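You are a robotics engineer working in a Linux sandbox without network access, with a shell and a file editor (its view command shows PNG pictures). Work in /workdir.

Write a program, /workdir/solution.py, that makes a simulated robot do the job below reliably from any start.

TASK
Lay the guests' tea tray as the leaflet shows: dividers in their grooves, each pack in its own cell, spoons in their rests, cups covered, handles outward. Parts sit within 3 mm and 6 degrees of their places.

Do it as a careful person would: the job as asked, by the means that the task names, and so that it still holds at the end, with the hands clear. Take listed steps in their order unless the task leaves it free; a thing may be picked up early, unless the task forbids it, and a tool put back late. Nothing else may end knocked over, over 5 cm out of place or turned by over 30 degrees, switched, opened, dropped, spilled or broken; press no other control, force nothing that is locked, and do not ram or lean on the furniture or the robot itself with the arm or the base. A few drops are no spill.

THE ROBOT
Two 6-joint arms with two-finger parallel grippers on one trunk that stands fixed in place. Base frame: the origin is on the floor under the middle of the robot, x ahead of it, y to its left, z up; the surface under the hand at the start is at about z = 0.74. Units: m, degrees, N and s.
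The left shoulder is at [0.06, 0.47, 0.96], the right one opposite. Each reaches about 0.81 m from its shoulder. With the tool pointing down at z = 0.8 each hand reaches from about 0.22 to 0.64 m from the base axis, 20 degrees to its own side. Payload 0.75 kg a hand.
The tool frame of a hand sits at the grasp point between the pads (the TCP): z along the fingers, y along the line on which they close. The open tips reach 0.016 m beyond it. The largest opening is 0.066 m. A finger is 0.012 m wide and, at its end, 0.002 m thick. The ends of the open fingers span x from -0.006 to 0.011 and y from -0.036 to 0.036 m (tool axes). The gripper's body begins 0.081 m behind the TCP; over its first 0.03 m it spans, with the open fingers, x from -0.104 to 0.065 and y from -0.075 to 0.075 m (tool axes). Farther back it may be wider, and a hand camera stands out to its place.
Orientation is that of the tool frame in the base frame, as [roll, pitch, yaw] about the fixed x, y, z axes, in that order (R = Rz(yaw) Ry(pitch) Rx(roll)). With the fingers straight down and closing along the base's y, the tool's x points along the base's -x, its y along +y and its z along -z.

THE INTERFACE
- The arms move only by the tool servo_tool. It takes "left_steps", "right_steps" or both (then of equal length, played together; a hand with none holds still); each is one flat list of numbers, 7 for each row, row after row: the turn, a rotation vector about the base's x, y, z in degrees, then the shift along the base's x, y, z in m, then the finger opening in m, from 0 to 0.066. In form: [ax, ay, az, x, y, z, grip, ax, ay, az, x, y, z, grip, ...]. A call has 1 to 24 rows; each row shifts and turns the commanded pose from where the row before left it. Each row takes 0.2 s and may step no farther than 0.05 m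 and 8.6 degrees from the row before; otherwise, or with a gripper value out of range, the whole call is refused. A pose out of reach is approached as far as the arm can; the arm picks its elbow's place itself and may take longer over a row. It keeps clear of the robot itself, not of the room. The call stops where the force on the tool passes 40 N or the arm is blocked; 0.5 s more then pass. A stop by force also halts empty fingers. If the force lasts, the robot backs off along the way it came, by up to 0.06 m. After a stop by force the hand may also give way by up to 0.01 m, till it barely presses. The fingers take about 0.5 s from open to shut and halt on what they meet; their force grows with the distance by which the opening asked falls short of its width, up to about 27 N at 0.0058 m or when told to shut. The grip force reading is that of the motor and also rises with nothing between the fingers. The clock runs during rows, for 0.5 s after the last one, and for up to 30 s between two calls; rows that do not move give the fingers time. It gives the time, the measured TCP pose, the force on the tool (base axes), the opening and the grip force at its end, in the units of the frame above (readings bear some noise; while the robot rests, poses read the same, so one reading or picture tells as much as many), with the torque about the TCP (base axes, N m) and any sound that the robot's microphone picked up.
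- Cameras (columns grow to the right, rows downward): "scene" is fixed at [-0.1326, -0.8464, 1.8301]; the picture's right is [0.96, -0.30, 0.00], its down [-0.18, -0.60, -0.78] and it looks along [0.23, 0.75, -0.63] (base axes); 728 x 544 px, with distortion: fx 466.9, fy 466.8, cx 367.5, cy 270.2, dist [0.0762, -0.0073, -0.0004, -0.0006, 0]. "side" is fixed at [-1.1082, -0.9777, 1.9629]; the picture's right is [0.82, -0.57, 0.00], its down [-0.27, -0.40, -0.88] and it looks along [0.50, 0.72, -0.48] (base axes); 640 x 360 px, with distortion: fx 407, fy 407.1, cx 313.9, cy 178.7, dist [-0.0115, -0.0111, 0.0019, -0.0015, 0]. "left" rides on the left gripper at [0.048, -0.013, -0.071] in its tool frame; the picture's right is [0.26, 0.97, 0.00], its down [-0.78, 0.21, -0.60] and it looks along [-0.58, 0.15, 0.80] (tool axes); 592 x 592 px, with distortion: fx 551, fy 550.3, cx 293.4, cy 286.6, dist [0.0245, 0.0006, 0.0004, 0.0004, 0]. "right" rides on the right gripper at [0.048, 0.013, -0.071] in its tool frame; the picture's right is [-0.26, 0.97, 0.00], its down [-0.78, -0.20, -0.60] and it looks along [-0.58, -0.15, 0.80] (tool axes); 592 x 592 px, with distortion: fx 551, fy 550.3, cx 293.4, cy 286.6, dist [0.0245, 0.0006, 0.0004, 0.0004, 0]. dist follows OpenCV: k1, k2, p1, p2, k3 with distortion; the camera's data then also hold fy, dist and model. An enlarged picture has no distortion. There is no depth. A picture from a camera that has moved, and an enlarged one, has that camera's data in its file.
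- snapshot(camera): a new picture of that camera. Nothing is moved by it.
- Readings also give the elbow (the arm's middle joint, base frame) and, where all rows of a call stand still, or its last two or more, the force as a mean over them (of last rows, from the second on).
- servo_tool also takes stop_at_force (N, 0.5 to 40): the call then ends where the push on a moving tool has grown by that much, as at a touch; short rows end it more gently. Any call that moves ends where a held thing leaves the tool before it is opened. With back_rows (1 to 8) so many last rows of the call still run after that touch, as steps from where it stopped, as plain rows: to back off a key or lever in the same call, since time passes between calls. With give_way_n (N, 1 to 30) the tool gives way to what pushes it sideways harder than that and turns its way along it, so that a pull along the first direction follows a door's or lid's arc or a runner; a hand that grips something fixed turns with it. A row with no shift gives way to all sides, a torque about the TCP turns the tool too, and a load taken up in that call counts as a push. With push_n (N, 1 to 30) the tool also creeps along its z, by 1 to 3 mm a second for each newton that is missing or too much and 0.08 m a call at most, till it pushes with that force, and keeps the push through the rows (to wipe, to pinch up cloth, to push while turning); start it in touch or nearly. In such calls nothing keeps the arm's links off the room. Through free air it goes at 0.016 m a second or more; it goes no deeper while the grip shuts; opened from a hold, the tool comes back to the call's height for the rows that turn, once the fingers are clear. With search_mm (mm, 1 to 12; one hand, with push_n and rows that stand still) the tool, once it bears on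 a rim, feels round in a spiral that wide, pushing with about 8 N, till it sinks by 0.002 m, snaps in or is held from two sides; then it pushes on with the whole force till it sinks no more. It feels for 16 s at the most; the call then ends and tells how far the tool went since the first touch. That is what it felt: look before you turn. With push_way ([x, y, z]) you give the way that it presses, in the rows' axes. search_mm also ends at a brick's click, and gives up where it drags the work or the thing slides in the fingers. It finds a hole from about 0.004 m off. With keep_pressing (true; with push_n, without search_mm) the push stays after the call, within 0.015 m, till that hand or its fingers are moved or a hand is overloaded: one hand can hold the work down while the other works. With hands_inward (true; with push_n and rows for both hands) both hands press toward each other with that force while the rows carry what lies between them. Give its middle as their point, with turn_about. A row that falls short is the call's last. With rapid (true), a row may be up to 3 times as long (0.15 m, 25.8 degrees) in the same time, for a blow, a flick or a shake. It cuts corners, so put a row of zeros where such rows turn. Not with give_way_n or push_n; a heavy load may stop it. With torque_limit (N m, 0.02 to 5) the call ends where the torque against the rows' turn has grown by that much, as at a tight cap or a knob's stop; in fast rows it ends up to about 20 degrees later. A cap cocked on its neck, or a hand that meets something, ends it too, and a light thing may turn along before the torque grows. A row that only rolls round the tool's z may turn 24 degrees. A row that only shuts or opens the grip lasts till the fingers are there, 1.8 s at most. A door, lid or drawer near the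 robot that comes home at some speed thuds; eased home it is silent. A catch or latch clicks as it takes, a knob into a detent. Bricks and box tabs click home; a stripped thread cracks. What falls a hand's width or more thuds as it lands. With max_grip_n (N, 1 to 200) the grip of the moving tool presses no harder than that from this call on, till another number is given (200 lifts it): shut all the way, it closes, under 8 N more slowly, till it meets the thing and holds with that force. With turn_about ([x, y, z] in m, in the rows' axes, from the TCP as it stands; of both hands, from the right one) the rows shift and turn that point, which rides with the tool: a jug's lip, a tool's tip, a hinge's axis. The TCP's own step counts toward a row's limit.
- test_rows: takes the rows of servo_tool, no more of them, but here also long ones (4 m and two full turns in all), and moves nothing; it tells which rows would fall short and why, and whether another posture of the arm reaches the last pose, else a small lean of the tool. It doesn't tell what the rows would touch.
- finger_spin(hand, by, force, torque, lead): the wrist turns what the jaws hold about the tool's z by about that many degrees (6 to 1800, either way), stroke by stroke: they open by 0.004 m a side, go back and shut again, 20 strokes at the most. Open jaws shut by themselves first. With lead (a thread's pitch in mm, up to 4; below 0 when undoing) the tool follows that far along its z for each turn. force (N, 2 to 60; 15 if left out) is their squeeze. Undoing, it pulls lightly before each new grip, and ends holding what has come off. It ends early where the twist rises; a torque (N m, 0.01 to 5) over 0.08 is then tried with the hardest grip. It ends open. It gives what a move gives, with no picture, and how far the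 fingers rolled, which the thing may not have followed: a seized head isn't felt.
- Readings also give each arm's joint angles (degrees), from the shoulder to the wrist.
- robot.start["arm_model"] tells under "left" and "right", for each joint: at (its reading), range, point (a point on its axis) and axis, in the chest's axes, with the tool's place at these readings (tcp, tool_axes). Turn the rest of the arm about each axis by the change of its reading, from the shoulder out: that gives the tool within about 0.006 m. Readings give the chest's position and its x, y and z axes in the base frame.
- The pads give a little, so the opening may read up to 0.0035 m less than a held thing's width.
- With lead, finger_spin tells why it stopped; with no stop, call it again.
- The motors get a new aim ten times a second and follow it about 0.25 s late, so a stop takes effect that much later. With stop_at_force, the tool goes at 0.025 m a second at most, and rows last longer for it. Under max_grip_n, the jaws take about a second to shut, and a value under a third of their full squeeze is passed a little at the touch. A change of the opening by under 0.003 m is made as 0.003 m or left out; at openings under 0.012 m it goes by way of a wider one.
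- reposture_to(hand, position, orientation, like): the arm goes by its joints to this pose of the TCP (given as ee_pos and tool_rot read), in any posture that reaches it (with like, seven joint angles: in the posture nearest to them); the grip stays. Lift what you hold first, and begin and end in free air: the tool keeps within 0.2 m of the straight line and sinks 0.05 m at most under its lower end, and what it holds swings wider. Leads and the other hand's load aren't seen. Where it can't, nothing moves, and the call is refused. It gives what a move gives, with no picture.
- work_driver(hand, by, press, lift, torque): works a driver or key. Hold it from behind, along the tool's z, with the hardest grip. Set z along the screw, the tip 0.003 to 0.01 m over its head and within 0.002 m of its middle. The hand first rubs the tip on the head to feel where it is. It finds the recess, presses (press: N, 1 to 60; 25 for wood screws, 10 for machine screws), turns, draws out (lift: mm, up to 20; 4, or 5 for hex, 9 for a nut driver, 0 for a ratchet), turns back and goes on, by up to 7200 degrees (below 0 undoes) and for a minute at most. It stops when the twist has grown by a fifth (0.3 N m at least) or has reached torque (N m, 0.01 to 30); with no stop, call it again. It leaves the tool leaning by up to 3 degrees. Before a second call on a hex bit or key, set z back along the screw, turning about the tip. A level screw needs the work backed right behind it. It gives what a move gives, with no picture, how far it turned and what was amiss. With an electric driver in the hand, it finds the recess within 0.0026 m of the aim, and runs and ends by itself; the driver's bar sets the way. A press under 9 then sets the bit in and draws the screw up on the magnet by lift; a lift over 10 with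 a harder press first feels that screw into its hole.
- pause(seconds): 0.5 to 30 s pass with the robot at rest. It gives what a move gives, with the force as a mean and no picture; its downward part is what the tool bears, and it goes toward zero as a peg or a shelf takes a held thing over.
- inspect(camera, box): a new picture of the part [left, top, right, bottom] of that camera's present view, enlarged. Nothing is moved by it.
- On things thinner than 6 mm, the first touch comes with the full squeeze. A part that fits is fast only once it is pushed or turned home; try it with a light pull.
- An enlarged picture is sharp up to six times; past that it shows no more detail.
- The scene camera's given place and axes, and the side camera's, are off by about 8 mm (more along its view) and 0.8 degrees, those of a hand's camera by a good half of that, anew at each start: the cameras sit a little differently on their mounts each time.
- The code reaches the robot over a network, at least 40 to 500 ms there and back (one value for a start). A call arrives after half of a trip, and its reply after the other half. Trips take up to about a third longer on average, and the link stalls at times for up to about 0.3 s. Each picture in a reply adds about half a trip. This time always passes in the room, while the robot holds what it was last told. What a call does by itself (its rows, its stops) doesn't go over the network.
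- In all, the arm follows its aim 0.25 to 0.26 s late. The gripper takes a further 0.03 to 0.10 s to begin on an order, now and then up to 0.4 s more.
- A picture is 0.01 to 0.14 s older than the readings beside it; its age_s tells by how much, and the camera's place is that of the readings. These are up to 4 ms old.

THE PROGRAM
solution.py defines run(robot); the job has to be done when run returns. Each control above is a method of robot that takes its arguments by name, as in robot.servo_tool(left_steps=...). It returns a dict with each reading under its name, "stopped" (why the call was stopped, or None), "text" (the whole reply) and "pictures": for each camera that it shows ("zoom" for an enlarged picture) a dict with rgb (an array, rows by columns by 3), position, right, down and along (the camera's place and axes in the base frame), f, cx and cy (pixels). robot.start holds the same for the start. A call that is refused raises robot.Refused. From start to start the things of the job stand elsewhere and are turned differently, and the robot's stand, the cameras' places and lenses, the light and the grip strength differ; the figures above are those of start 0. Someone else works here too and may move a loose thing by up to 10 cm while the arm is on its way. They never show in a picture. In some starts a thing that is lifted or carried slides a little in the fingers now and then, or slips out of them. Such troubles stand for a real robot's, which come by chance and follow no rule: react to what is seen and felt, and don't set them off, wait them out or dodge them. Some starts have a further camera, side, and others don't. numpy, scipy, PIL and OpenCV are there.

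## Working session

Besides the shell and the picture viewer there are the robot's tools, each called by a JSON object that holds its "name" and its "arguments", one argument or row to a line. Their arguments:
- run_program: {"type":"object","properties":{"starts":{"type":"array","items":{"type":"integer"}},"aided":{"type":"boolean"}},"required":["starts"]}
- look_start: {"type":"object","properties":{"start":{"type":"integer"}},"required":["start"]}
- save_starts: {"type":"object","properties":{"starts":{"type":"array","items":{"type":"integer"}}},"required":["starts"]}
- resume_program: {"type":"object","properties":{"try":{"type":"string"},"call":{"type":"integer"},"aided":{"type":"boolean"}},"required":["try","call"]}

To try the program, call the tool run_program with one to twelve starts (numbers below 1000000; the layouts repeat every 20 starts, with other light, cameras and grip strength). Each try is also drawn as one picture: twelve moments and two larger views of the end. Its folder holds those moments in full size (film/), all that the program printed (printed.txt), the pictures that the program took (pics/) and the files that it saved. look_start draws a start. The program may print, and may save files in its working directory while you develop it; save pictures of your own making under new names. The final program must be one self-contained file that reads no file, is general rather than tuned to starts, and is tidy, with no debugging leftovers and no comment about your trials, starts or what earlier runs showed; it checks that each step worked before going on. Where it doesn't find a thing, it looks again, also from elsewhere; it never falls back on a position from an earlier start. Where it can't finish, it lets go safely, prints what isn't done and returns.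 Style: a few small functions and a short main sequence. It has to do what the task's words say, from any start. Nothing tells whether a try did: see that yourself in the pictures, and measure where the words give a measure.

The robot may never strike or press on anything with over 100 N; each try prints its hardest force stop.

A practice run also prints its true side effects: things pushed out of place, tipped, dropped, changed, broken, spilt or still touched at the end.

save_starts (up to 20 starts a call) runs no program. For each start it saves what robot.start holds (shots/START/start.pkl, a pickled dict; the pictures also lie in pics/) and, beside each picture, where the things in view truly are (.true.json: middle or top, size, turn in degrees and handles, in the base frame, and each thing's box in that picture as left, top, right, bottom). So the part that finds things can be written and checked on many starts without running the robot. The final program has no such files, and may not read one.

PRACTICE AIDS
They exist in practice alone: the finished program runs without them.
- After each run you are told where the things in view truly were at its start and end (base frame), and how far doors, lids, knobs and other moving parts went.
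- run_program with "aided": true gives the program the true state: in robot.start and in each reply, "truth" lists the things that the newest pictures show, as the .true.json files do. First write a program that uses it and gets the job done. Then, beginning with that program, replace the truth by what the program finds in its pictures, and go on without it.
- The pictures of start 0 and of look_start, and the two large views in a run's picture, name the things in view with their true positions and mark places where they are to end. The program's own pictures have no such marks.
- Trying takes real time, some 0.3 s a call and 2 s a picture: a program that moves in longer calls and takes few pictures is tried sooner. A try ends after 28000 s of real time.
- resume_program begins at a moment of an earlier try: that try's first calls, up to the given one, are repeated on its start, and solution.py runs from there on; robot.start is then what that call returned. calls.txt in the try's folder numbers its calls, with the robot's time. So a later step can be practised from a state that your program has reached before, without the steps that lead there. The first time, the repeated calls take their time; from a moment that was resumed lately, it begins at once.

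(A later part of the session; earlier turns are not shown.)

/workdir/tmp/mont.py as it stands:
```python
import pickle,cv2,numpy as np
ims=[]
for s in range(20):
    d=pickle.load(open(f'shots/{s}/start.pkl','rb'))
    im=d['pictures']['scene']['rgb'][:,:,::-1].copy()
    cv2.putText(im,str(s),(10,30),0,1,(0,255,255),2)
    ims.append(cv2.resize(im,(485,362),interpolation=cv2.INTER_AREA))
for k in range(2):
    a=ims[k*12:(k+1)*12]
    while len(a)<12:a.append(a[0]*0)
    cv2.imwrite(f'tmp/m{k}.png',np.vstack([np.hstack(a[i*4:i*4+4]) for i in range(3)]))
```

{"name": "run_program", "arguments": {
  "starts": [120,121,122,124,125,128,132,134,136,138]
}}

```text
start 120: the program ran to its end; ended at 1298 s after 815 calls; force stops 0; side effects: none; picture: runs/037_start120/film.png
truly, at the start (base frame, m): tea tray middle [0.417, 0.083, 0.765], turned 92.0 degrees; divider middle [0.479, 0.482, 0.772], turned -93.0 degrees; divider middle [0.476, 0.407, 0.772], turned -93.0 degrees; divider middle [0.473, 0.332, 0.772], turned -93.0 degrees; green tea pack middle [0.58, 0.37, 0.781], turned -93.0 degrees; breakfast tea pack middle [0.585, 0.498, 0.781], turned -93.0 degrees; coffee pack middle [0.577, 0.306, 0.781], turned -93.0 degrees; sugar pack middle [0.582, 0.434, 0.781], turned -93.0 degrees; tea cup middle [0.596, -0.143, 0.782], turned -169.0 degrees; cup cover middle [0.454, -0.312, 0.762], turned -30.0 degrees; milk portion middle [0.364, 0.504, 0.762], turned 95.0 degrees; coffee spoon middle [0.371, -0.163, 0.761], turned -88.0 degrees; tea cup middle [0.608, -0.309, 0.78], turned -131.0 degrees; cup cover middle [0.339, -0.356, 0.762], turned -2.0 degrees; milk portion middle [0.418, 0.504, 0.762], turned -87.0 degrees; coffee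 spoon middle [0.373, -0.218, 0.761], turned -88.0 degrees
truly, at the end (base frame, m): tea tray middle [0.417, 0.083, 0.765], turned 92.0 degrees; divider middle [0.344, 0.005, 0.784], turned 92.0 degrees; divider middle [0.342, 0.043, 0.784], turned -88.0 degrees; divider middle [0.344, -0.033, 0.784], turned -88.0 degrees; green tea pack middle [0.345, -0.053, 0.793], turned -88.0 degrees; breakfast tea pack middle [0.345, -0.015, 0.793], turned 91.0 degrees; coffee pack middle [0.342, 0.024, 0.793], turned -88.0 degrees; sugar pack middle [0.342, 0.061, 0.793], turned 91.0 degrees; tea cup middle [0.461, -0.034, 0.783], turned -90.0 degrees; cup cover middle [0.453, 0.192, 0.824], turned 18.0 degrees; milk portion middle [0.435, 0.083, 0.764], turned 38.0 degrees; coffee spoon middle [0.464, 0.035, 0.773], turned 91.0 degrees; tea cup middle [0.452, 0.204, 0.783], turned 94.0 degrees; cup cover middle [0.459, -0.024, 0.824], turned 60.0 degrees; milk portion middle [0.496, 0.085, 0.764], turned -144.0 degrees; coffee spoon middle [0.46, 0.135, 0.773], turned 91.0 degrees

start 121: the program ran to its end; ended at 1223 s after 805 calls; force stops 0; side effects: none; picture: runs/037_start121/film.png
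truly, at the start (base frame, m): tea tray middle [0.414, 0.093, 0.765], turned -90.0 degrees; divider middle [0.458, 0.477, 0.772], turned -90.0 degrees; divider middle [0.458, 0.402, 0.772], turned -90.0 degrees; divider middle [0.458, 0.327, 0.772], turned -90.0 degrees; green tea pack middle [0.563, 0.37, 0.781], turned -90.0 degrees; breakfast tea pack middle [0.556, 0.452, 0.781], turned -166.0 degrees; coffee pack middle [0.651, 0.257, 0.756], turned -101.0 degrees; sugar pack middle [0.664, 0.416, 0.756], turned 161.0 degrees; tea cup middle [0.616, -0.168, 0.781], turned 19.0 degrees; cup cover middle [0.457, -0.308, 0.762], turned -115.0 degrees; milk portion middle [0.391, 0.483, 0.762], turned -4.0 degrees; coffee spoon middle [0.387, -0.146, 0.761], turned -91.0 degrees; tea cup middle [0.568, -0.288, 0.781], turned -91.0 degrees; cup cover middle [0.347, -0.308, 0.762], turned -115.0 degrees; milk portion middle [0.277, 0.387, 0.756], turned 83.0 degrees; coffee spoon middle [0.385, -0.201, 0.761], turned -91.0 degrees
truly, at the end (base frame, m): tea tray middle [0.387, 0.061, 0.765], turned -91.0 degrees; green tea pack middle [0.463, 0.193, 0.793], turned -91.0 degrees; breakfast tea pack middle [0.465, 0.154, 0.793], turned 89.0 degrees; coffee pack middle [0.464, 0.115, 0.793], turned -91.0 degrees; sugar pack middle [0.464, 0.079, 0.793], turned 89.0 degrees; tea cup middle [0.348, 0.18, 0.783], turned 88.0 degrees; cup cover middle [0.347, 0.169, 0.824], turned 78.0 degrees; milk portion middle [0.368, 0.062, 0.764], turned -94.0 degrees; coffee spoon middle [0.341, 0.11, 0.773], turned -90.0 degrees; tea cup middle [0.347, -0.057, 0.783], turned -88.0 degrees; cup cover middle [0.346, -0.047, 0.824], turned -85.0 degrees; milk portion middle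 [0.308, 0.06, 0.764], turned -60.0 degrees; coffee spoon middle [0.341, 0.01, 0.773], turned -91.0 degrees; sealed water bottle middle [0.453, -0.051, 0.821], turned -88.0 degrees; shower cap pack middle [0.399, 0.585, 0.749], turned -96.0 degrees; parts board middle [0.459, 0.402, 0.752], turned -90.0 degrees

start 122: the program ran to its end; ended at 1324 s after 823 calls; force stops 0; side effects: none; picture: runs/037_start122/film.png
truly, at the start (base frame, m): tea tray middle [0.47, 0.125, 0.765], turned -97.0 degrees; divider middle [0.459, 0.53, 0.772], turned -90.0 degrees; divider middle [0.459, 0.455, 0.772], turned -90.0 degrees; divider middle [0.459, 0.38, 0.772], turned -90.0 degrees; green tea pack middle [0.564, 0.423, 0.781], turned -90.0 degrees; breakfast tea pack middle [0.564, 0.551, 0.781], turned -90.0 degrees; coffee pack middle [0.594, 0.367, 0.781], turned -59.0 degrees; sugar pack middle [0.564, 0.487, 0.781], turned -90.0 degrees; tea cup middle [0.569, -0.124, 0.781], turned -90.0 degrees; cup cover middle [0.508, -0.265, 0.762], turned -94.0 degrees; milk portion middle [0.318, 0.393, 0.762], turned -128.0 degrees; coffee spoon middle [0.384, -0.105, 0.761], turned -90.0 degrees; tea cup middle [0.615, -0.307, 0.781], turned 163.0 degrees; cup cover middle [0.328, -0.274, 0.762], turned -76.0 degrees; milk portion middle [0.338, 0.605, 0.756], turned 178.0 degrees; coffee spoon middle [0.384, -0.16, 0.761], turned -90.0 degrees
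truly, at the end (base frame, m): tea tray middle [0.424, 0.116, 0.765], turned -95.0 degrees; divider middle [0.506, 0.186, 0.784], turned 85.0 degrees; divider middle [0.509, 0.224, 0.784], turned -95.0 degrees; divider middle [0.503, 0.148, 0.784], turned -95.0 degrees; green tea pack middle [0.511, 0.243, 0.793], turned -96.0 degrees; breakfast tea pack middle [0.507, 0.204, 0.793], turned -96.0 degrees; coffee pack middle [0.504, 0.167, 0.793], turned -96.0 degrees; sugar pack middle [0.502, 0.129, 0.793], turned 85.0 degrees; tea cup middle [0.375, 0.001, 0.783], turned -91.0 degrees; cup cover middle [0.393, 0.226, 0.824], turned -38.0 degrees; milk portion middle [0.407, 0.118, 0.764], turned 153.0 degrees; coffee spoon middle [0.381, 0.169, 0.773], turned -96.0 degrees; tea cup middle [0.393, 0.238, 0.783], turned 86.0 degrees; cup cover middle [0.376, 0.011, 0.824], turned -50.0 degrees; milk portion middle [0.347, 0.123, 0.764], turned 171.0 degrees; coffee spoon middle [0.373, 0.069, 0.773], turned -94.0 degrees

start 124: the program ran to its end; ended at 1521 s after 799 calls; force stops 0; side effects: none; picture: runs/037_start124/film.png
truly, at the start (base frame, m): tea tray middle [0.58, 0.136, 0.765], turned -86.0 degrees; divider middle [0.508, 0.536, 0.772], turned -90.0 degrees; divider middle [0.508, 0.461, 0.772], turned -90.0 degrees; divider middle [0.508, 0.386, 0.772], turned -90.0 degrees; green tea pack middle [0.669, 0.433, 0.779], turned -48.0 degrees; breakfast tea pack middle [0.675, 0.577, 0.778], turned 129.0 degrees; coffee pack middle [0.613, 0.365, 0.781], turned -90.0 degrees; sugar pack middle [0.613, 0.493, 0.781], turned -90.0 degrees; tea cup middle [0.639, -0.15, 0.781], turned -141.0 degrees; cup cover middle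 [0.522, -0.288, 0.762], turned -89.0 degrees; milk portion middle [0.572, 0.425, 0.762], turned -106.0 degrees; coffee spoon middle [0.406, -0.126, 0.761], turned -84.0 degrees; tea cup middle [0.621, -0.302, 0.781], turned 69.0 degrees; cup cover middle [0.377, -0.299, 0.762], turned 173.0 degrees; milk portion middle [0.38, 0.577, 0.762], turned -44.0 degrees; coffee spoon middle [0.412, -0.181, 0.761], turned -84.0 degrees
truly, at the end (base frame, m): tea tray middle [0.43, 0.092, 0.765], turned -81.0 degrees; divider middle [0.499, 0.142, 0.784], turned 99.0 degrees; divider middle [0.487, 0.217, 0.784], turned 99.0 degrees; divider middle [0.494, 0.18, 0.784], turned -81.0 degrees; green tea pack middle [0.484, 0.235, 0.793], turned -81.0 degrees; breakfast tea pack middle [0.489, 0.199, 0.793], turned -81.0 degrees; coffee pack middle [0.497, 0.16, 0.793], turned -82.0 degrees; sugar pack middle [0.501, 0.124, 0.793], turned 99.0 degrees; tea cup middle [0.408, -0.032, 0.783], turned -81.0 degrees; cup cover middle [0.406, -0.02, 0.824], turned -67.0 degrees; milk portion middle [0.353, 0.08, 0.764], turned 129.0 degrees; coffee spoon middle [0.377, 0.136, 0.773], turned -81.0 degrees; tea cup middle [0.371, 0.203, 0.783], turned 100.0 degrees; cup cover middle [0.373, 0.192, 0.824], turned 0.0 degrees; milk portion middle [0.411, 0.089, 0.764], turned -143.0 degrees; coffee spoon middle [0.393, 0.035, 0.773], turned -82.0 degrees

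start 125: the program ran to its end; ended at 1479 s after 825 calls; force stops 0; side effects: none; picture: runs/037_start125/film.png
truly, at the start (base frame, m): tea tray middle [0.52, 0.106, 0.765], turned -10.0 degrees; divider middle [0.513, 0.479, 0.772], turned -93.0 degrees; divider middle [0.51, 0.405, 0.772], turned -93.0 degrees; divider middle [0.506, 0.33, 0.772], turned -93.0 degrees; green tea pack middle [0.613, 0.368, 0.781], turned -93.0 degrees; breakfast tea pack middle [0.619, 0.496, 0.781], turned -93.0 degrees; coffee pack middle [0.61, 0.304, 0.781], turned -93.0 degrees; sugar pack middle [0.616, 0.432, 0.781], turned -93.0 degrees; tea cup middle [0.647, -0.115, 0.78], turned -52.0 degrees; cup cover middle [0.481, -0.297, 0.762], turned -13.0 degrees; milk portion middle [0.33, 0.443, 0.756], turned 128.0 degrees; coffee spoon middle [0.427, -0.142, 0.761], turned -93.0 degrees; tea cup middle [0.612, -0.352, 0.781], turned -62.0 degrees; cup cover middle [0.378, -0.355, 0.761], turned 76.0 degrees; milk portion middle [0.364, 0.359, 0.762], turned -152.0 degrees; coffee spoon middle [0.424, -0.197, 0.761], turned -93.0 degrees
truly, at the end (base frame, m): tea tray middle [0.462, 0.096, 0.765], turned -8.0 degrees; divider middle [0.436, 0.176, 0.784], turned -8.0 degrees; divider middle [0.397, 0.182, 0.784], turned -8.0 degrees; divider middle [0.359, 0.188, 0.784], turned -8.0 degrees; green tea pack middle [0.341, 0.189, 0.793], turned -8.0 degrees; breakfast tea pack middle [0.379, 0.184, 0.793], turned 173.0 degrees; coffee pack middle [0.417, 0.178, 0.793], turned -8.0 degrees; sugar pack middle [0.454, 0.172, 0.793], turned -8.0 degrees; tea cup middle [0.338, 0.074, 0.783], turned 170.0 degrees; cup cover middle [0.349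, 0.072, 0.824], turned -17.0 degrees; milk portion middle [0.459, 0.077, 0.764], turned 10.0 degrees; coffee spoon middle [0.505, 0.043, 0.773], turned -9.0 degrees; tea cup middle [0.574, 0.039, 0.783], turned -7.0 degrees; cup cover middle [0.564, 0.041, 0.824], turned -128.0 degrees; milk portion middle [0.452, 0.018, 0.764], turned 141.0 degrees; coffee spoon middle [0.405, 0.057, 0.773], turned -9.0 degrees

start 128: the program ran to its end; ended at 1254 s after 805 calls; force stops 0; side effects: none; picture: runs/037_start128/film.png
truly, at the start (base frame, m): tea tray middle [0.513, 0.022, 0.765], turned -90.0 degrees; divider middle [0.458, 0.435, 0.772], turned -92.0 degrees; divider middle [0.456, 0.36, 0.772], turned -92.0 degrees; divider middle [0.453, 0.285, 0.772], turned -92.0 degrees; green tea pack middle [0.602, 0.31, 0.781], turned -146.0 degrees; breakfast tea pack middle [0.577, 0.46, 0.781], turned 3.0 degrees; coffee pack middle [0.582, 0.237, 0.781], turned 3.0 degrees; sugar pack middle [0.581, 0.39, 0.781], turned -100.0 degrees; tea cup middle [0.554, -0.23, 0.781], turned -94.0 degrees; cup cover middle [0.422, -0.418, 0.761], turned 95.0 degrees; milk portion middle [0.394, 0.374, 0.762], turned 86.0 degrees; coffee spoon middle [0.371, -0.199, 0.761], turned -94.0 degrees; tea cup middle [0.558, -0.411, 0.781], turned -159.0 degrees; cup cover middle [0.317, -0.412, 0.761], turned 117.0 degrees; milk portion middle [0.523, 0.386, 0.762], turned 176.0 degrees; coffee spoon middle [0.368, -0.254, 0.761], turned -94.0 degrees
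truly, at the end (base frame, m): tea tray middle [0.38, 0.016, 0.765], turned -87.0 degrees; divider middle [0.45, 0.133, 0.784], turned -87.0 degrees; divider middle [0.453, 0.058, 0.784], turned -87.0 degrees; green tea pack middle [0.449, 0.152, 0.793], turned 93.0 degrees; breakfast tea pack middle [0.451, 0.114, 0.793], turned -88.0 degrees; coffee pack middle [0.452, 0.077, 0.793], turned -89.0 degrees; sugar pack middle [0.455, 0.038, 0.793], turned -88.0 degrees; tea cup middle [0.345, -0.104, 0.783], turned -88.0 degrees; cup cover middle [0.334, 0.122, 0.824], turned -104.0 degrees; milk portion middle [0.302, 0.011, 0.764], turned -14.0 degrees; coffee spoon middle [0.332, 0.063, 0.773], turned -87.0 degrees; tea cup middle [0.333, 0.134, 0.783], turned 95.0 degrees; cup cover middle [0.344, -0.094, 0.824], turned 134.0 degrees; coffee spoon middle [0.337, -0.035, 0.773], turned -87.0 degrees; sealed water bottle middle [0.453, -0.09, 0.821], turned 20.0 degrees; shower cap pack middle [0.399, 0.535, 0.749], turned -96.0 degrees

start 132: the program ran to its end; ended at 1211 s after 776 calls; force stops 0; side effects: none; picture: runs/037_start132/film.png
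truly, at the start (base frame, m): tea tray middle [0.488, 0.129, 0.765], turned -92.0 degrees; divider middle [0.415, 0.536, 0.772], turned -87.0 degrees; divider middle [0.419, 0.461, 0.772], turned -87.0 degrees; divider middle [0.422, 0.386, 0.772], turned -87.0 degrees; green tea pack middle [0.525, 0.434, 0.781], turned -87.0 degrees; breakfast tea pack middle [0.608, 0.595, 0.756], turned -68.0 degrees; coffee pack middle [0.563, 0.374, 0.781], turned 170.0 degrees; sugar pack middle [0.522, 0.498, 0.781], turned -87.0 degrees; tea cup middle [0.571, -0.206, 0.78], turned 103.0 degrees; cup cover middle [0.436, -0.245, 0.762], turned 10.0 degrees; milk portion middle [0.35, 0.552, 0.762], turned -70.0 degrees; coffee spoon middle [0.341, -0.113, 0.761], turned -93.0 degrees; tea cup middle [0.557, -0.299, 0.781], turned -5.0 degrees; cup cover middle [0.295, -0.303, 0.762], turned -6.0 degrees; milk portion middle [0.286, 0.425, 0.762], turned 27.0 degrees; coffee spoon middle [0.339, -0.168, 0.761], turned -93.0 degrees
truly, at the end (base frame, m): tea tray middle [0.366, 0.107, 0.765], turned -89.0 degrees; divider middle [0.439, 0.223, 0.784], turned 91.0 degrees; divider middle [0.44, 0.184, 0.784], turned -89.0 degrees; divider middle [0.441, 0.147, 0.784], turned -89.0 degrees; green tea pack middle [0.439, 0.242, 0.793], turned -90.0 degrees; breakfast tea pack middle [0.439, 0.204, 0.793], turned -89.0 degrees; coffee pack middle [0.44, 0.165, 0.793], turned 91.0 degrees; sugar pack middle [0.441, 0.128, 0.793], turned -89.0 degrees; tea cup middle [0.329, -0.014, 0.783], turned -88.0 degrees; cup cover middle [0.323, 0.214, 0.824], turned 145.0 degrees; milk portion middle [0.348, 0.106, 0.764], turned -173.0 degrees; coffee spoon middle [0.319, 0.157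, 0.773], turned -89.0 degrees; tea cup middle [0.322, 0.226, 0.783], turned 91.0 degrees; cup cover middle [0.328, -0.002, 0.824], turned 26.0 degrees; milk portion middle [0.287, 0.105, 0.764], turned -17.0 degrees; coffee spoon middle [0.321, 0.057, 0.773], turned -89.0 degrees

start 134: the program ran to its end; ended at 1170 s after 680 calls; force stops 0; side effects: none; picture: runs/037_start134/film.png
truly, at the start (base frame, m): tea tray middle [0.526, 0.089, 0.765], turned -94.0 degrees; divider middle [0.459, 0.48, 0.772], turned -90.0 degrees; divider middle [0.459, 0.405, 0.772], turned -90.0 degrees; divider middle [0.459, 0.33, 0.772], turned -90.0 degrees; green tea pack middle [0.564, 0.373, 0.781], turned -90.0 degrees; breakfast tea pack middle [0.588, 0.524, 0.781], turned 143.0 degrees; coffee pack middle [0.564, 0.309, 0.781], turned -90.0 degrees; sugar pack middle [0.596, 0.428, 0.781], turned 86.0 degrees; tea cup middle [0.572, -0.171, 0.781], turned -177.0 degrees; cup cover middle [0.449, -0.362, 0.762], turned -140.0 degrees; milk portion middle [0.326, 0.454, 0.762], turned -68.0 degrees; coffee spoon middle [0.359, -0.176, 0.761], turned -86.0 degrees; tea cup middle [0.581, -0.351, 0.781], turned -53.0 degrees; cup cover middle [0.301, -0.358, 0.762], turned 87.0 degrees; milk portion middle [0.389, 0.364, 0.762], turned 167.0 degrees; coffee spoon middle [0.362, -0.231, 0.761], turned -86.0 degrees
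truly, at the end (base frame, m): tea tray middle [0.389, 0.051, 0.765], turned -89.0 degrees; divider middle [0.464, 0.166, 0.784], turned -89.0 degrees; divider middle [0.464, 0.128, 0.784], turned -89.0 degrees; divider middle [0.465, 0.09, 0.784], turned -89.0 degrees; green tea pack middle [0.464, 0.185, 0.793], turned -89.0 degrees; breakfast tea pack middle [0.464, 0.146, 0.793], turned 91.0 degrees; coffee pack middle [0.465, 0.109, 0.793], turned -90.0 degrees; sugar pack middle [0.465, 0.071, 0.793], turned 91.0 degrees; tea cup middle [0.352, -0.069, 0.783], turned -89.0 degrees; cup cover middle [0.348, 0.159, 0.824], turned 177.0 degrees; milk portion middle [0.312, 0.05, 0.764], turned 175.0 degrees; coffee spoon middle [0.343, 0.1, 0.773], turned -89.0 degrees; tea cup middle [0.348, 0.17, 0.783], turned 91.0 degrees; cup cover middle [0.351, -0.058, 0.824], turned 119.0 degrees; milk portion middle [0.372, 0.05, 0.764], turned 94.0 degrees; coffee spoon middle [0.345, 0.002, 0.773], turned -89.0 degrees

start 136: the program ran to its end; ended at 1252 s after 780 calls; force stops 0; side effects: none; picture: runs/037_start136/film.png
truly, at the start (base frame, m): tea tray middle [0.459, 0.083, 0.765], turned -88.0 degrees; divider middle [0.459, 0.48, 0.772], turned -90.0 degrees; divider middle [0.459, 0.405, 0.772], turned -90.0 degrees; divider middle [0.459, 0.33, 0.772], turned -90.0 degrees; green tea pack middle [0.574, 0.374, 0.781], turned -144.0 degrees; breakfast tea pack middle [0.564, 0.501, 0.781], turned -90.0 degrees; coffee pack middle [0.603, 0.301, 0.781], turned 135.0 degrees; sugar pack middle [0.564, 0.437, 0.781], turned -90.0 degrees; tea cup middle [0.577, -0.199, 0.781], turned -85.0 degrees; cup cover middle [0.455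, -0.309, 0.762], turned -88.0 degrees; milk portion middle [0.317, 0.462, 0.762], turned 179.0 degrees; coffee spoon middle [0.36, -0.152, 0.761], turned -88.0 degrees; tea cup middle [0.561, -0.359, 0.781], turned -133.0 degrees; cup cover middle [0.323, -0.293, 0.762], turned -124.0 degrees; milk portion middle [0.28, 0.316, 0.756], turned -88.0 degrees; coffee spoon middle [0.362, -0.207, 0.761], turned -88.0 degrees
truly, at the end (base frame, m): tea tray middle [0.413, 0.071, 0.765], turned -86.0 degrees; divider middle [0.482, 0.189, 0.784], turned -86.0 degrees; divider middle [0.484, 0.151, 0.784], turned -86.0 degrees; divider middle [0.487, 0.114, 0.784], turned -86.0 degrees; green tea pack middle [0.48, 0.209, 0.793], turned 94.0 degrees; breakfast tea pack middle [0.484, 0.17, 0.793], turned 94.0 degrees; coffee pack middle [0.486, 0.133, 0.793], turned 95.0 degrees; sugar pack middle [0.488, 0.095, 0.793], turned -87.0 degrees; tea cup middle [0.381, -0.051, 0.783], turned -85.0 degrees; cup cover middle [0.381, -0.039, 0.824], turned -55.0 degrees; milk portion middle [0.396, 0.069, 0.764], turned 94.0 degrees; coffee spoon middle [0.364, 0.118, 0.773], turned -86.0 degrees; tea cup middle [0.366, 0.187, 0.783], turned 94.0 degrees; cup cover middle [0.366, 0.174, 0.824], turned 104.0 degrees; milk portion middle [0.336, 0.065, 0.764], turned 156.0 degrees; coffee spoon middle [0.371, 0.017, 0.773], turned -87.0 degrees

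start 138: the program ran to its end; ended at 1145 s after 770 calls; force stops 0; side effects: none; picture: runs/037_start138/film.png
truly, at the start (base frame, m): tea tray middle [0.457, 0.02, 0.765], turned -86.0 degrees; divider middle [0.459, 0.43, 0.772], turned -90.0 degrees; divider middle [0.459, 0.355, 0.772], turned -90.0 degrees; divider middle [0.459, 0.28, 0.772], turned -90.0 degrees; green tea pack middle [0.564, 0.323, 0.781], turned -90.0 degrees; breakfast tea pack middle [0.619, 0.518, 0.756], turned 52.0 degrees; coffee pack middle [0.582, 0.25, 0.781], turned 171.0 degrees; sugar pack middle [0.59, 0.415, 0.781], turned -66.0 degrees; tea cup middle [0.569, -0.224, 0.781], turned -90.0 degrees; cup cover middle [0.474, -0.365, 0.762], turned -90.0 degrees; milk portion middle [0.31, 0.444, 0.762], turned -22.0 degrees; coffee spoon middle [0.384, -0.205, 0.761], turned -90.0 degrees; tea cup middle [0.59, -0.357, 0.781], turned -162.0 degrees; cup cover middle [0.37, -0.422, 0.761], turned 79.0 degrees; milk portion middle [0.277, 0.248, 0.756], turned -49.0 degrees; coffee spoon middle [0.384, -0.26, 0.761], turned -90.0 degrees
truly, at the end (base frame, m): tea tray middle [0.395, 0.016, 0.765], turned -83.0 degrees; divider middle [0.456, 0.139, 0.784], turned -83.0 degrees; divider middle [0.461, 0.101, 0.784], turned -83.0 degrees; divider middle [0.466, 0.062, 0.784], turned -83.0 degrees; green tea pack middle [0.453, 0.158, 0.793], turned -83.0 degrees; breakfast tea pack middle [0.459, 0.12, 0.793], turned 97.0 degrees; coffee pack middle [0.464, 0.081, 0.793], turned 97.0 degrees; sugar pack middle [0.469, 0.043, 0.793], turned -83.0 degrees; tea cup middle [0.37, -0.107, 0.783], turned -82.0 degrees; cup cover middle [0.368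, -0.097, 0.824], turned -54.0 degrees; milk portion middle [0.376, 0.014, 0.764], turned -106.0 degrees; coffee spoon middle [0.343, 0.06, 0.773], turned -83.0 degrees; tea cup middle [0.341, 0.129, 0.783], turned 97.0 degrees; cup cover middle [0.343, 0.118, 0.824], turned -125.0 degrees; milk portion middle [0.318, 0.005, 0.764], turned 178.0 degrees; coffee spoon middle [0.356, -0.038, 0.773], turned -83.0 degrees
```

```bash
cd /workdir; md5sum solution.py; ls runs | tail -15; ls runs/037_start121 runs/037_start121/film; grep -c . runs/037_start*/calls.txt; cat dev/mont.py
```

```text
00aec1475c9be349e2a160bed4d6f268  solution.py
036_start111
036_start113
036_start115
036_start117
036_start119
037_start120
037_start121
037_start122
037_start124
037_start125
037_start128
037_start132
037_start134
037_start136
037_start138
runs/037_start121:
calls.txt
film
film.png
pics
printed.txt
solution.py

runs/037_start121/film:
00_0s.png
01_36s.png
02_101s.png
03_149s.png
04_212s.png
05_306s.png
06_379s.png
07_525s.png
08_725s.png
09_896s.png
10_1057s.png
11_1223s.png
runs/037_start120/calls.txt:815
runs/037_start121/calls.txt:805
runs/037_start122/calls.txt:823
runs/037_start124/calls.txt:799
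runs/037_start125/calls.txt:825
runs/037_start128/calls.txt:805
runs/037_start132/calls.txt:776
runs/037_start134/calls.txt:680
runs/037_start136/calls.txt:780
runs/037_start138/calls.txt:770
import sys,cv2,numpy as np,os
def mont(ims,out,cols=5,w=380,labels=None):
    T=[]
    for i,im in enumerate(ims):
        lab=labels[i] if labels else ''
        if isinstance(im,str): lab=lab or os.path.basename(im)[:-4];im=cv2.imread(im)
        h=w if im.shape[0]==im.shape[1] or T and T[0].shape[0]==w else int(w*im.shape[0]/im.shape[1])
        if T: h=T[0].shape[0]
        im=cv2.resize(im,(w,h),interpolation=cv2.INTER_AREA if w<im.shape[1] else cv2.INTER_CUBIC)
        cv2.putText(im,lab,(4,16),0,.5,(0,255,255),1);T.append(im)
    while len(T)%cols:T.append(T[0]*0)
    cv2.imwrite(out,np.vstack([np.hstack(T[i:i+cols]) for i in range(0,len(T),cols)]))
if __name__=='__main__': mont(sys.argv[3:],'tmp/m.png',int(sys.argv[1]),int(sys.argv[2]))
```

```bash
cd /workdir; for d in runs/037_start*; do echo $d; grep -n -i -E "left the tool|leaves|thud|slip|stopped|blocked|refused" $d/calls.txt | cut -c1-220 | head -20; done; head -c 1500 runs/037_start121/calls.txt
```

```text
runs/037_start120
runs/037_start121
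runs/037_start122
runs/037_start124
runs/037_start125
runs/037_start128
runs/037_start132
runs/037_start134
runs/037_start136
runs/037_start138
1 1.8 s reposture_to
2 3.6 s reposture_to
3 5.0 s servo_tool
4 5.1 s snapshot
5 7.6 s servo_tool
6 7.6 s snapshot
7 11.2 s servo_tool
8 11.2 s snapshot
9 16.8 s servo_tool
10 17.7 s servo_tool
11 17.8 s snapshot
12 19.9 s servo_tool
13 20.0 s snapshot
14 22.1 s servo_tool
15 22.1 s snapshot
16 24.5 s servo_tool
17 24.6 s snapshot
18 28.4 s servo_tool
19 28.4 s snapshot
20 32.7 s servo_tool
21 32.8 s snapshot
22 36.4 s servo_tool
23 40.2 s servo_tool
24 40.2 s snapshot
25 42.9 s servo_tool
26 43.0 s snapshot
27 45.3 s servo_tool
28 45.3 s snapshot
29 48.9 s servo_tool
30 48.9 s snapshot
31 52.0 s servo_tool
32 52.1 s snapshot
33 54.4 s servo_tool
34 54.5 s snapshot
35 56.6 s servo_tool
36 56.7 s snapshot
37 62.3 s servo_tool
38 64.2 s servo_tool
39 64.3 s snapshot
40 66.4 s servo_tool
41 66.5 s snapshot
42 69.9 s servo_tool
43 101.2 s servo_tool
44 101.3 s snapshot
45 102.9 s servo_tool
46 104.1 s servo_tool
47 104.9 s servo_tool
48 105.6 s servo_tool
49 106.4 s servo_tool
50 107.2 s servo_tool
51 108.1 s servo_tool
52 109.9 s servo_tool
53 111.3 s servo_tool
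54 112.2 s servo_tool
55 113.2 s servo_tool
56 114.8 s servo_tool
57 118.8 s servo_tool
58 119.6 s reposture_to
59 123.3 s servo_tool
60 123.4 s snapshot
61 126.1 s servo_tool
62 126.2 s snapshot
63 129.7 s servo_tool
64 129.7 s snapshot
65 132.6 s servo_tool
66 132.7 s snapshot
67 138.5 s servo_tool
68 138.6 s snapshot
69 140.0 s servo_tool
70 140.7 s servo_tool
71 140.8 s snapshot
72 142.2 s servo_tool
73 143.0 s servo_
```

View /workdir/runs/037_start121/film.png

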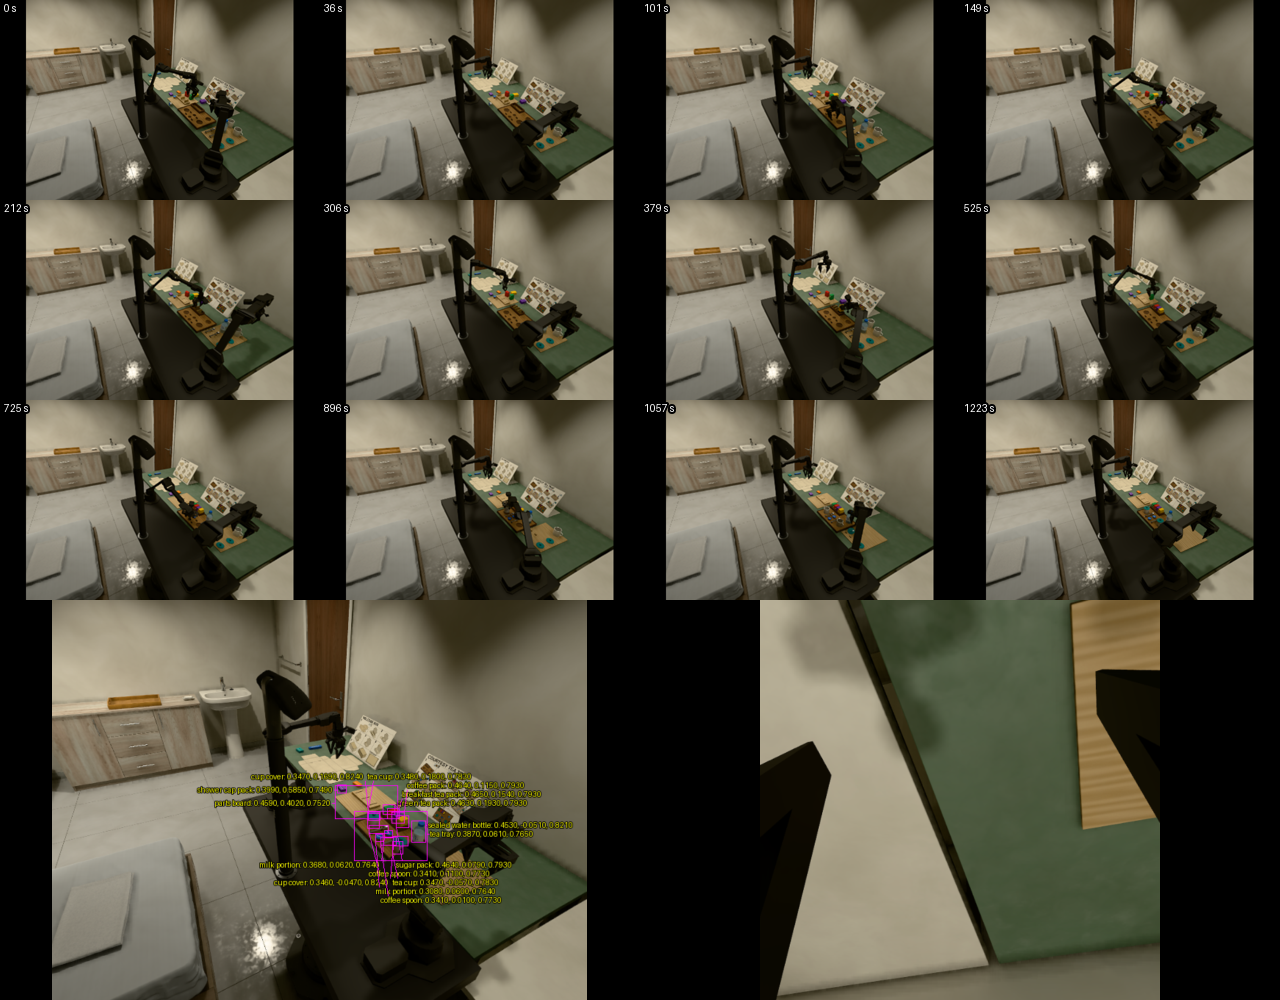

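```bash
cd /workdir; ls runs/037_start121/pics | grep png | tail -30; ls runs/037_start128/pics | grep png | tail -30; cat runs/037_start121/printed.txt | head
```

```text
743_right.png
745_right.png
748_right.png
752_right.png
758_right.png
761_zoom.png
763_zoom.png
769_zoom.png
771_zoom.png
778_zoom.png
780_zoom.png
789_zoom.png
791_zoom.png
800_right.png
805_right.png
808_right.png
813_right.png
816_zoom.png
818_zoom.png
826_zoom.png
829_zoom.png
837_zoom.png
839_zoom.png
842_zoom.png
844_zoom.png
847_right.png
851_left.png
853_left.png
855_left.png
857_left.png
753_left.png
756_left.png
758_left.png
760_left.png
762_left.png
764_left.png
769_left.png
772_zoom.png
774_zoom.png
781_zoom.png
783_zoom.png
791_zoom.png
793_zoom.png
796_zoom.png
798_zoom.png
801_left.png
805_right.png
807_right.png
813_right.png
816_zoom.png
818_zoom.png
832_zoom.png
835_zoom.png
843_zoom.png
845_zoom.png
848_right.png
852_right.png
854_right.png
856_right.png
858_right.png
```

```bash
cd /workdir; F=""; for s in 121 128; do F="$F $(ls runs/037_start$s/pics/*.png | sort -V | tail -4)"; done; python3 dev/mont.py 4 480 $F; cp tmp/m.png tmp/m_a.png; echo $F
```

```text
runs/037_start121/pics/851_left.png runs/037_start121/pics/853_left.png runs/037_start121/pics/855_left.png runs/037_start121/pics/857_left.png runs/037_start128/pics/852_right.png runs/037_start128/pics/854_right.png runs/037_start128/pics/856_right.png runs/037_start128/pics/858_right.png
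```

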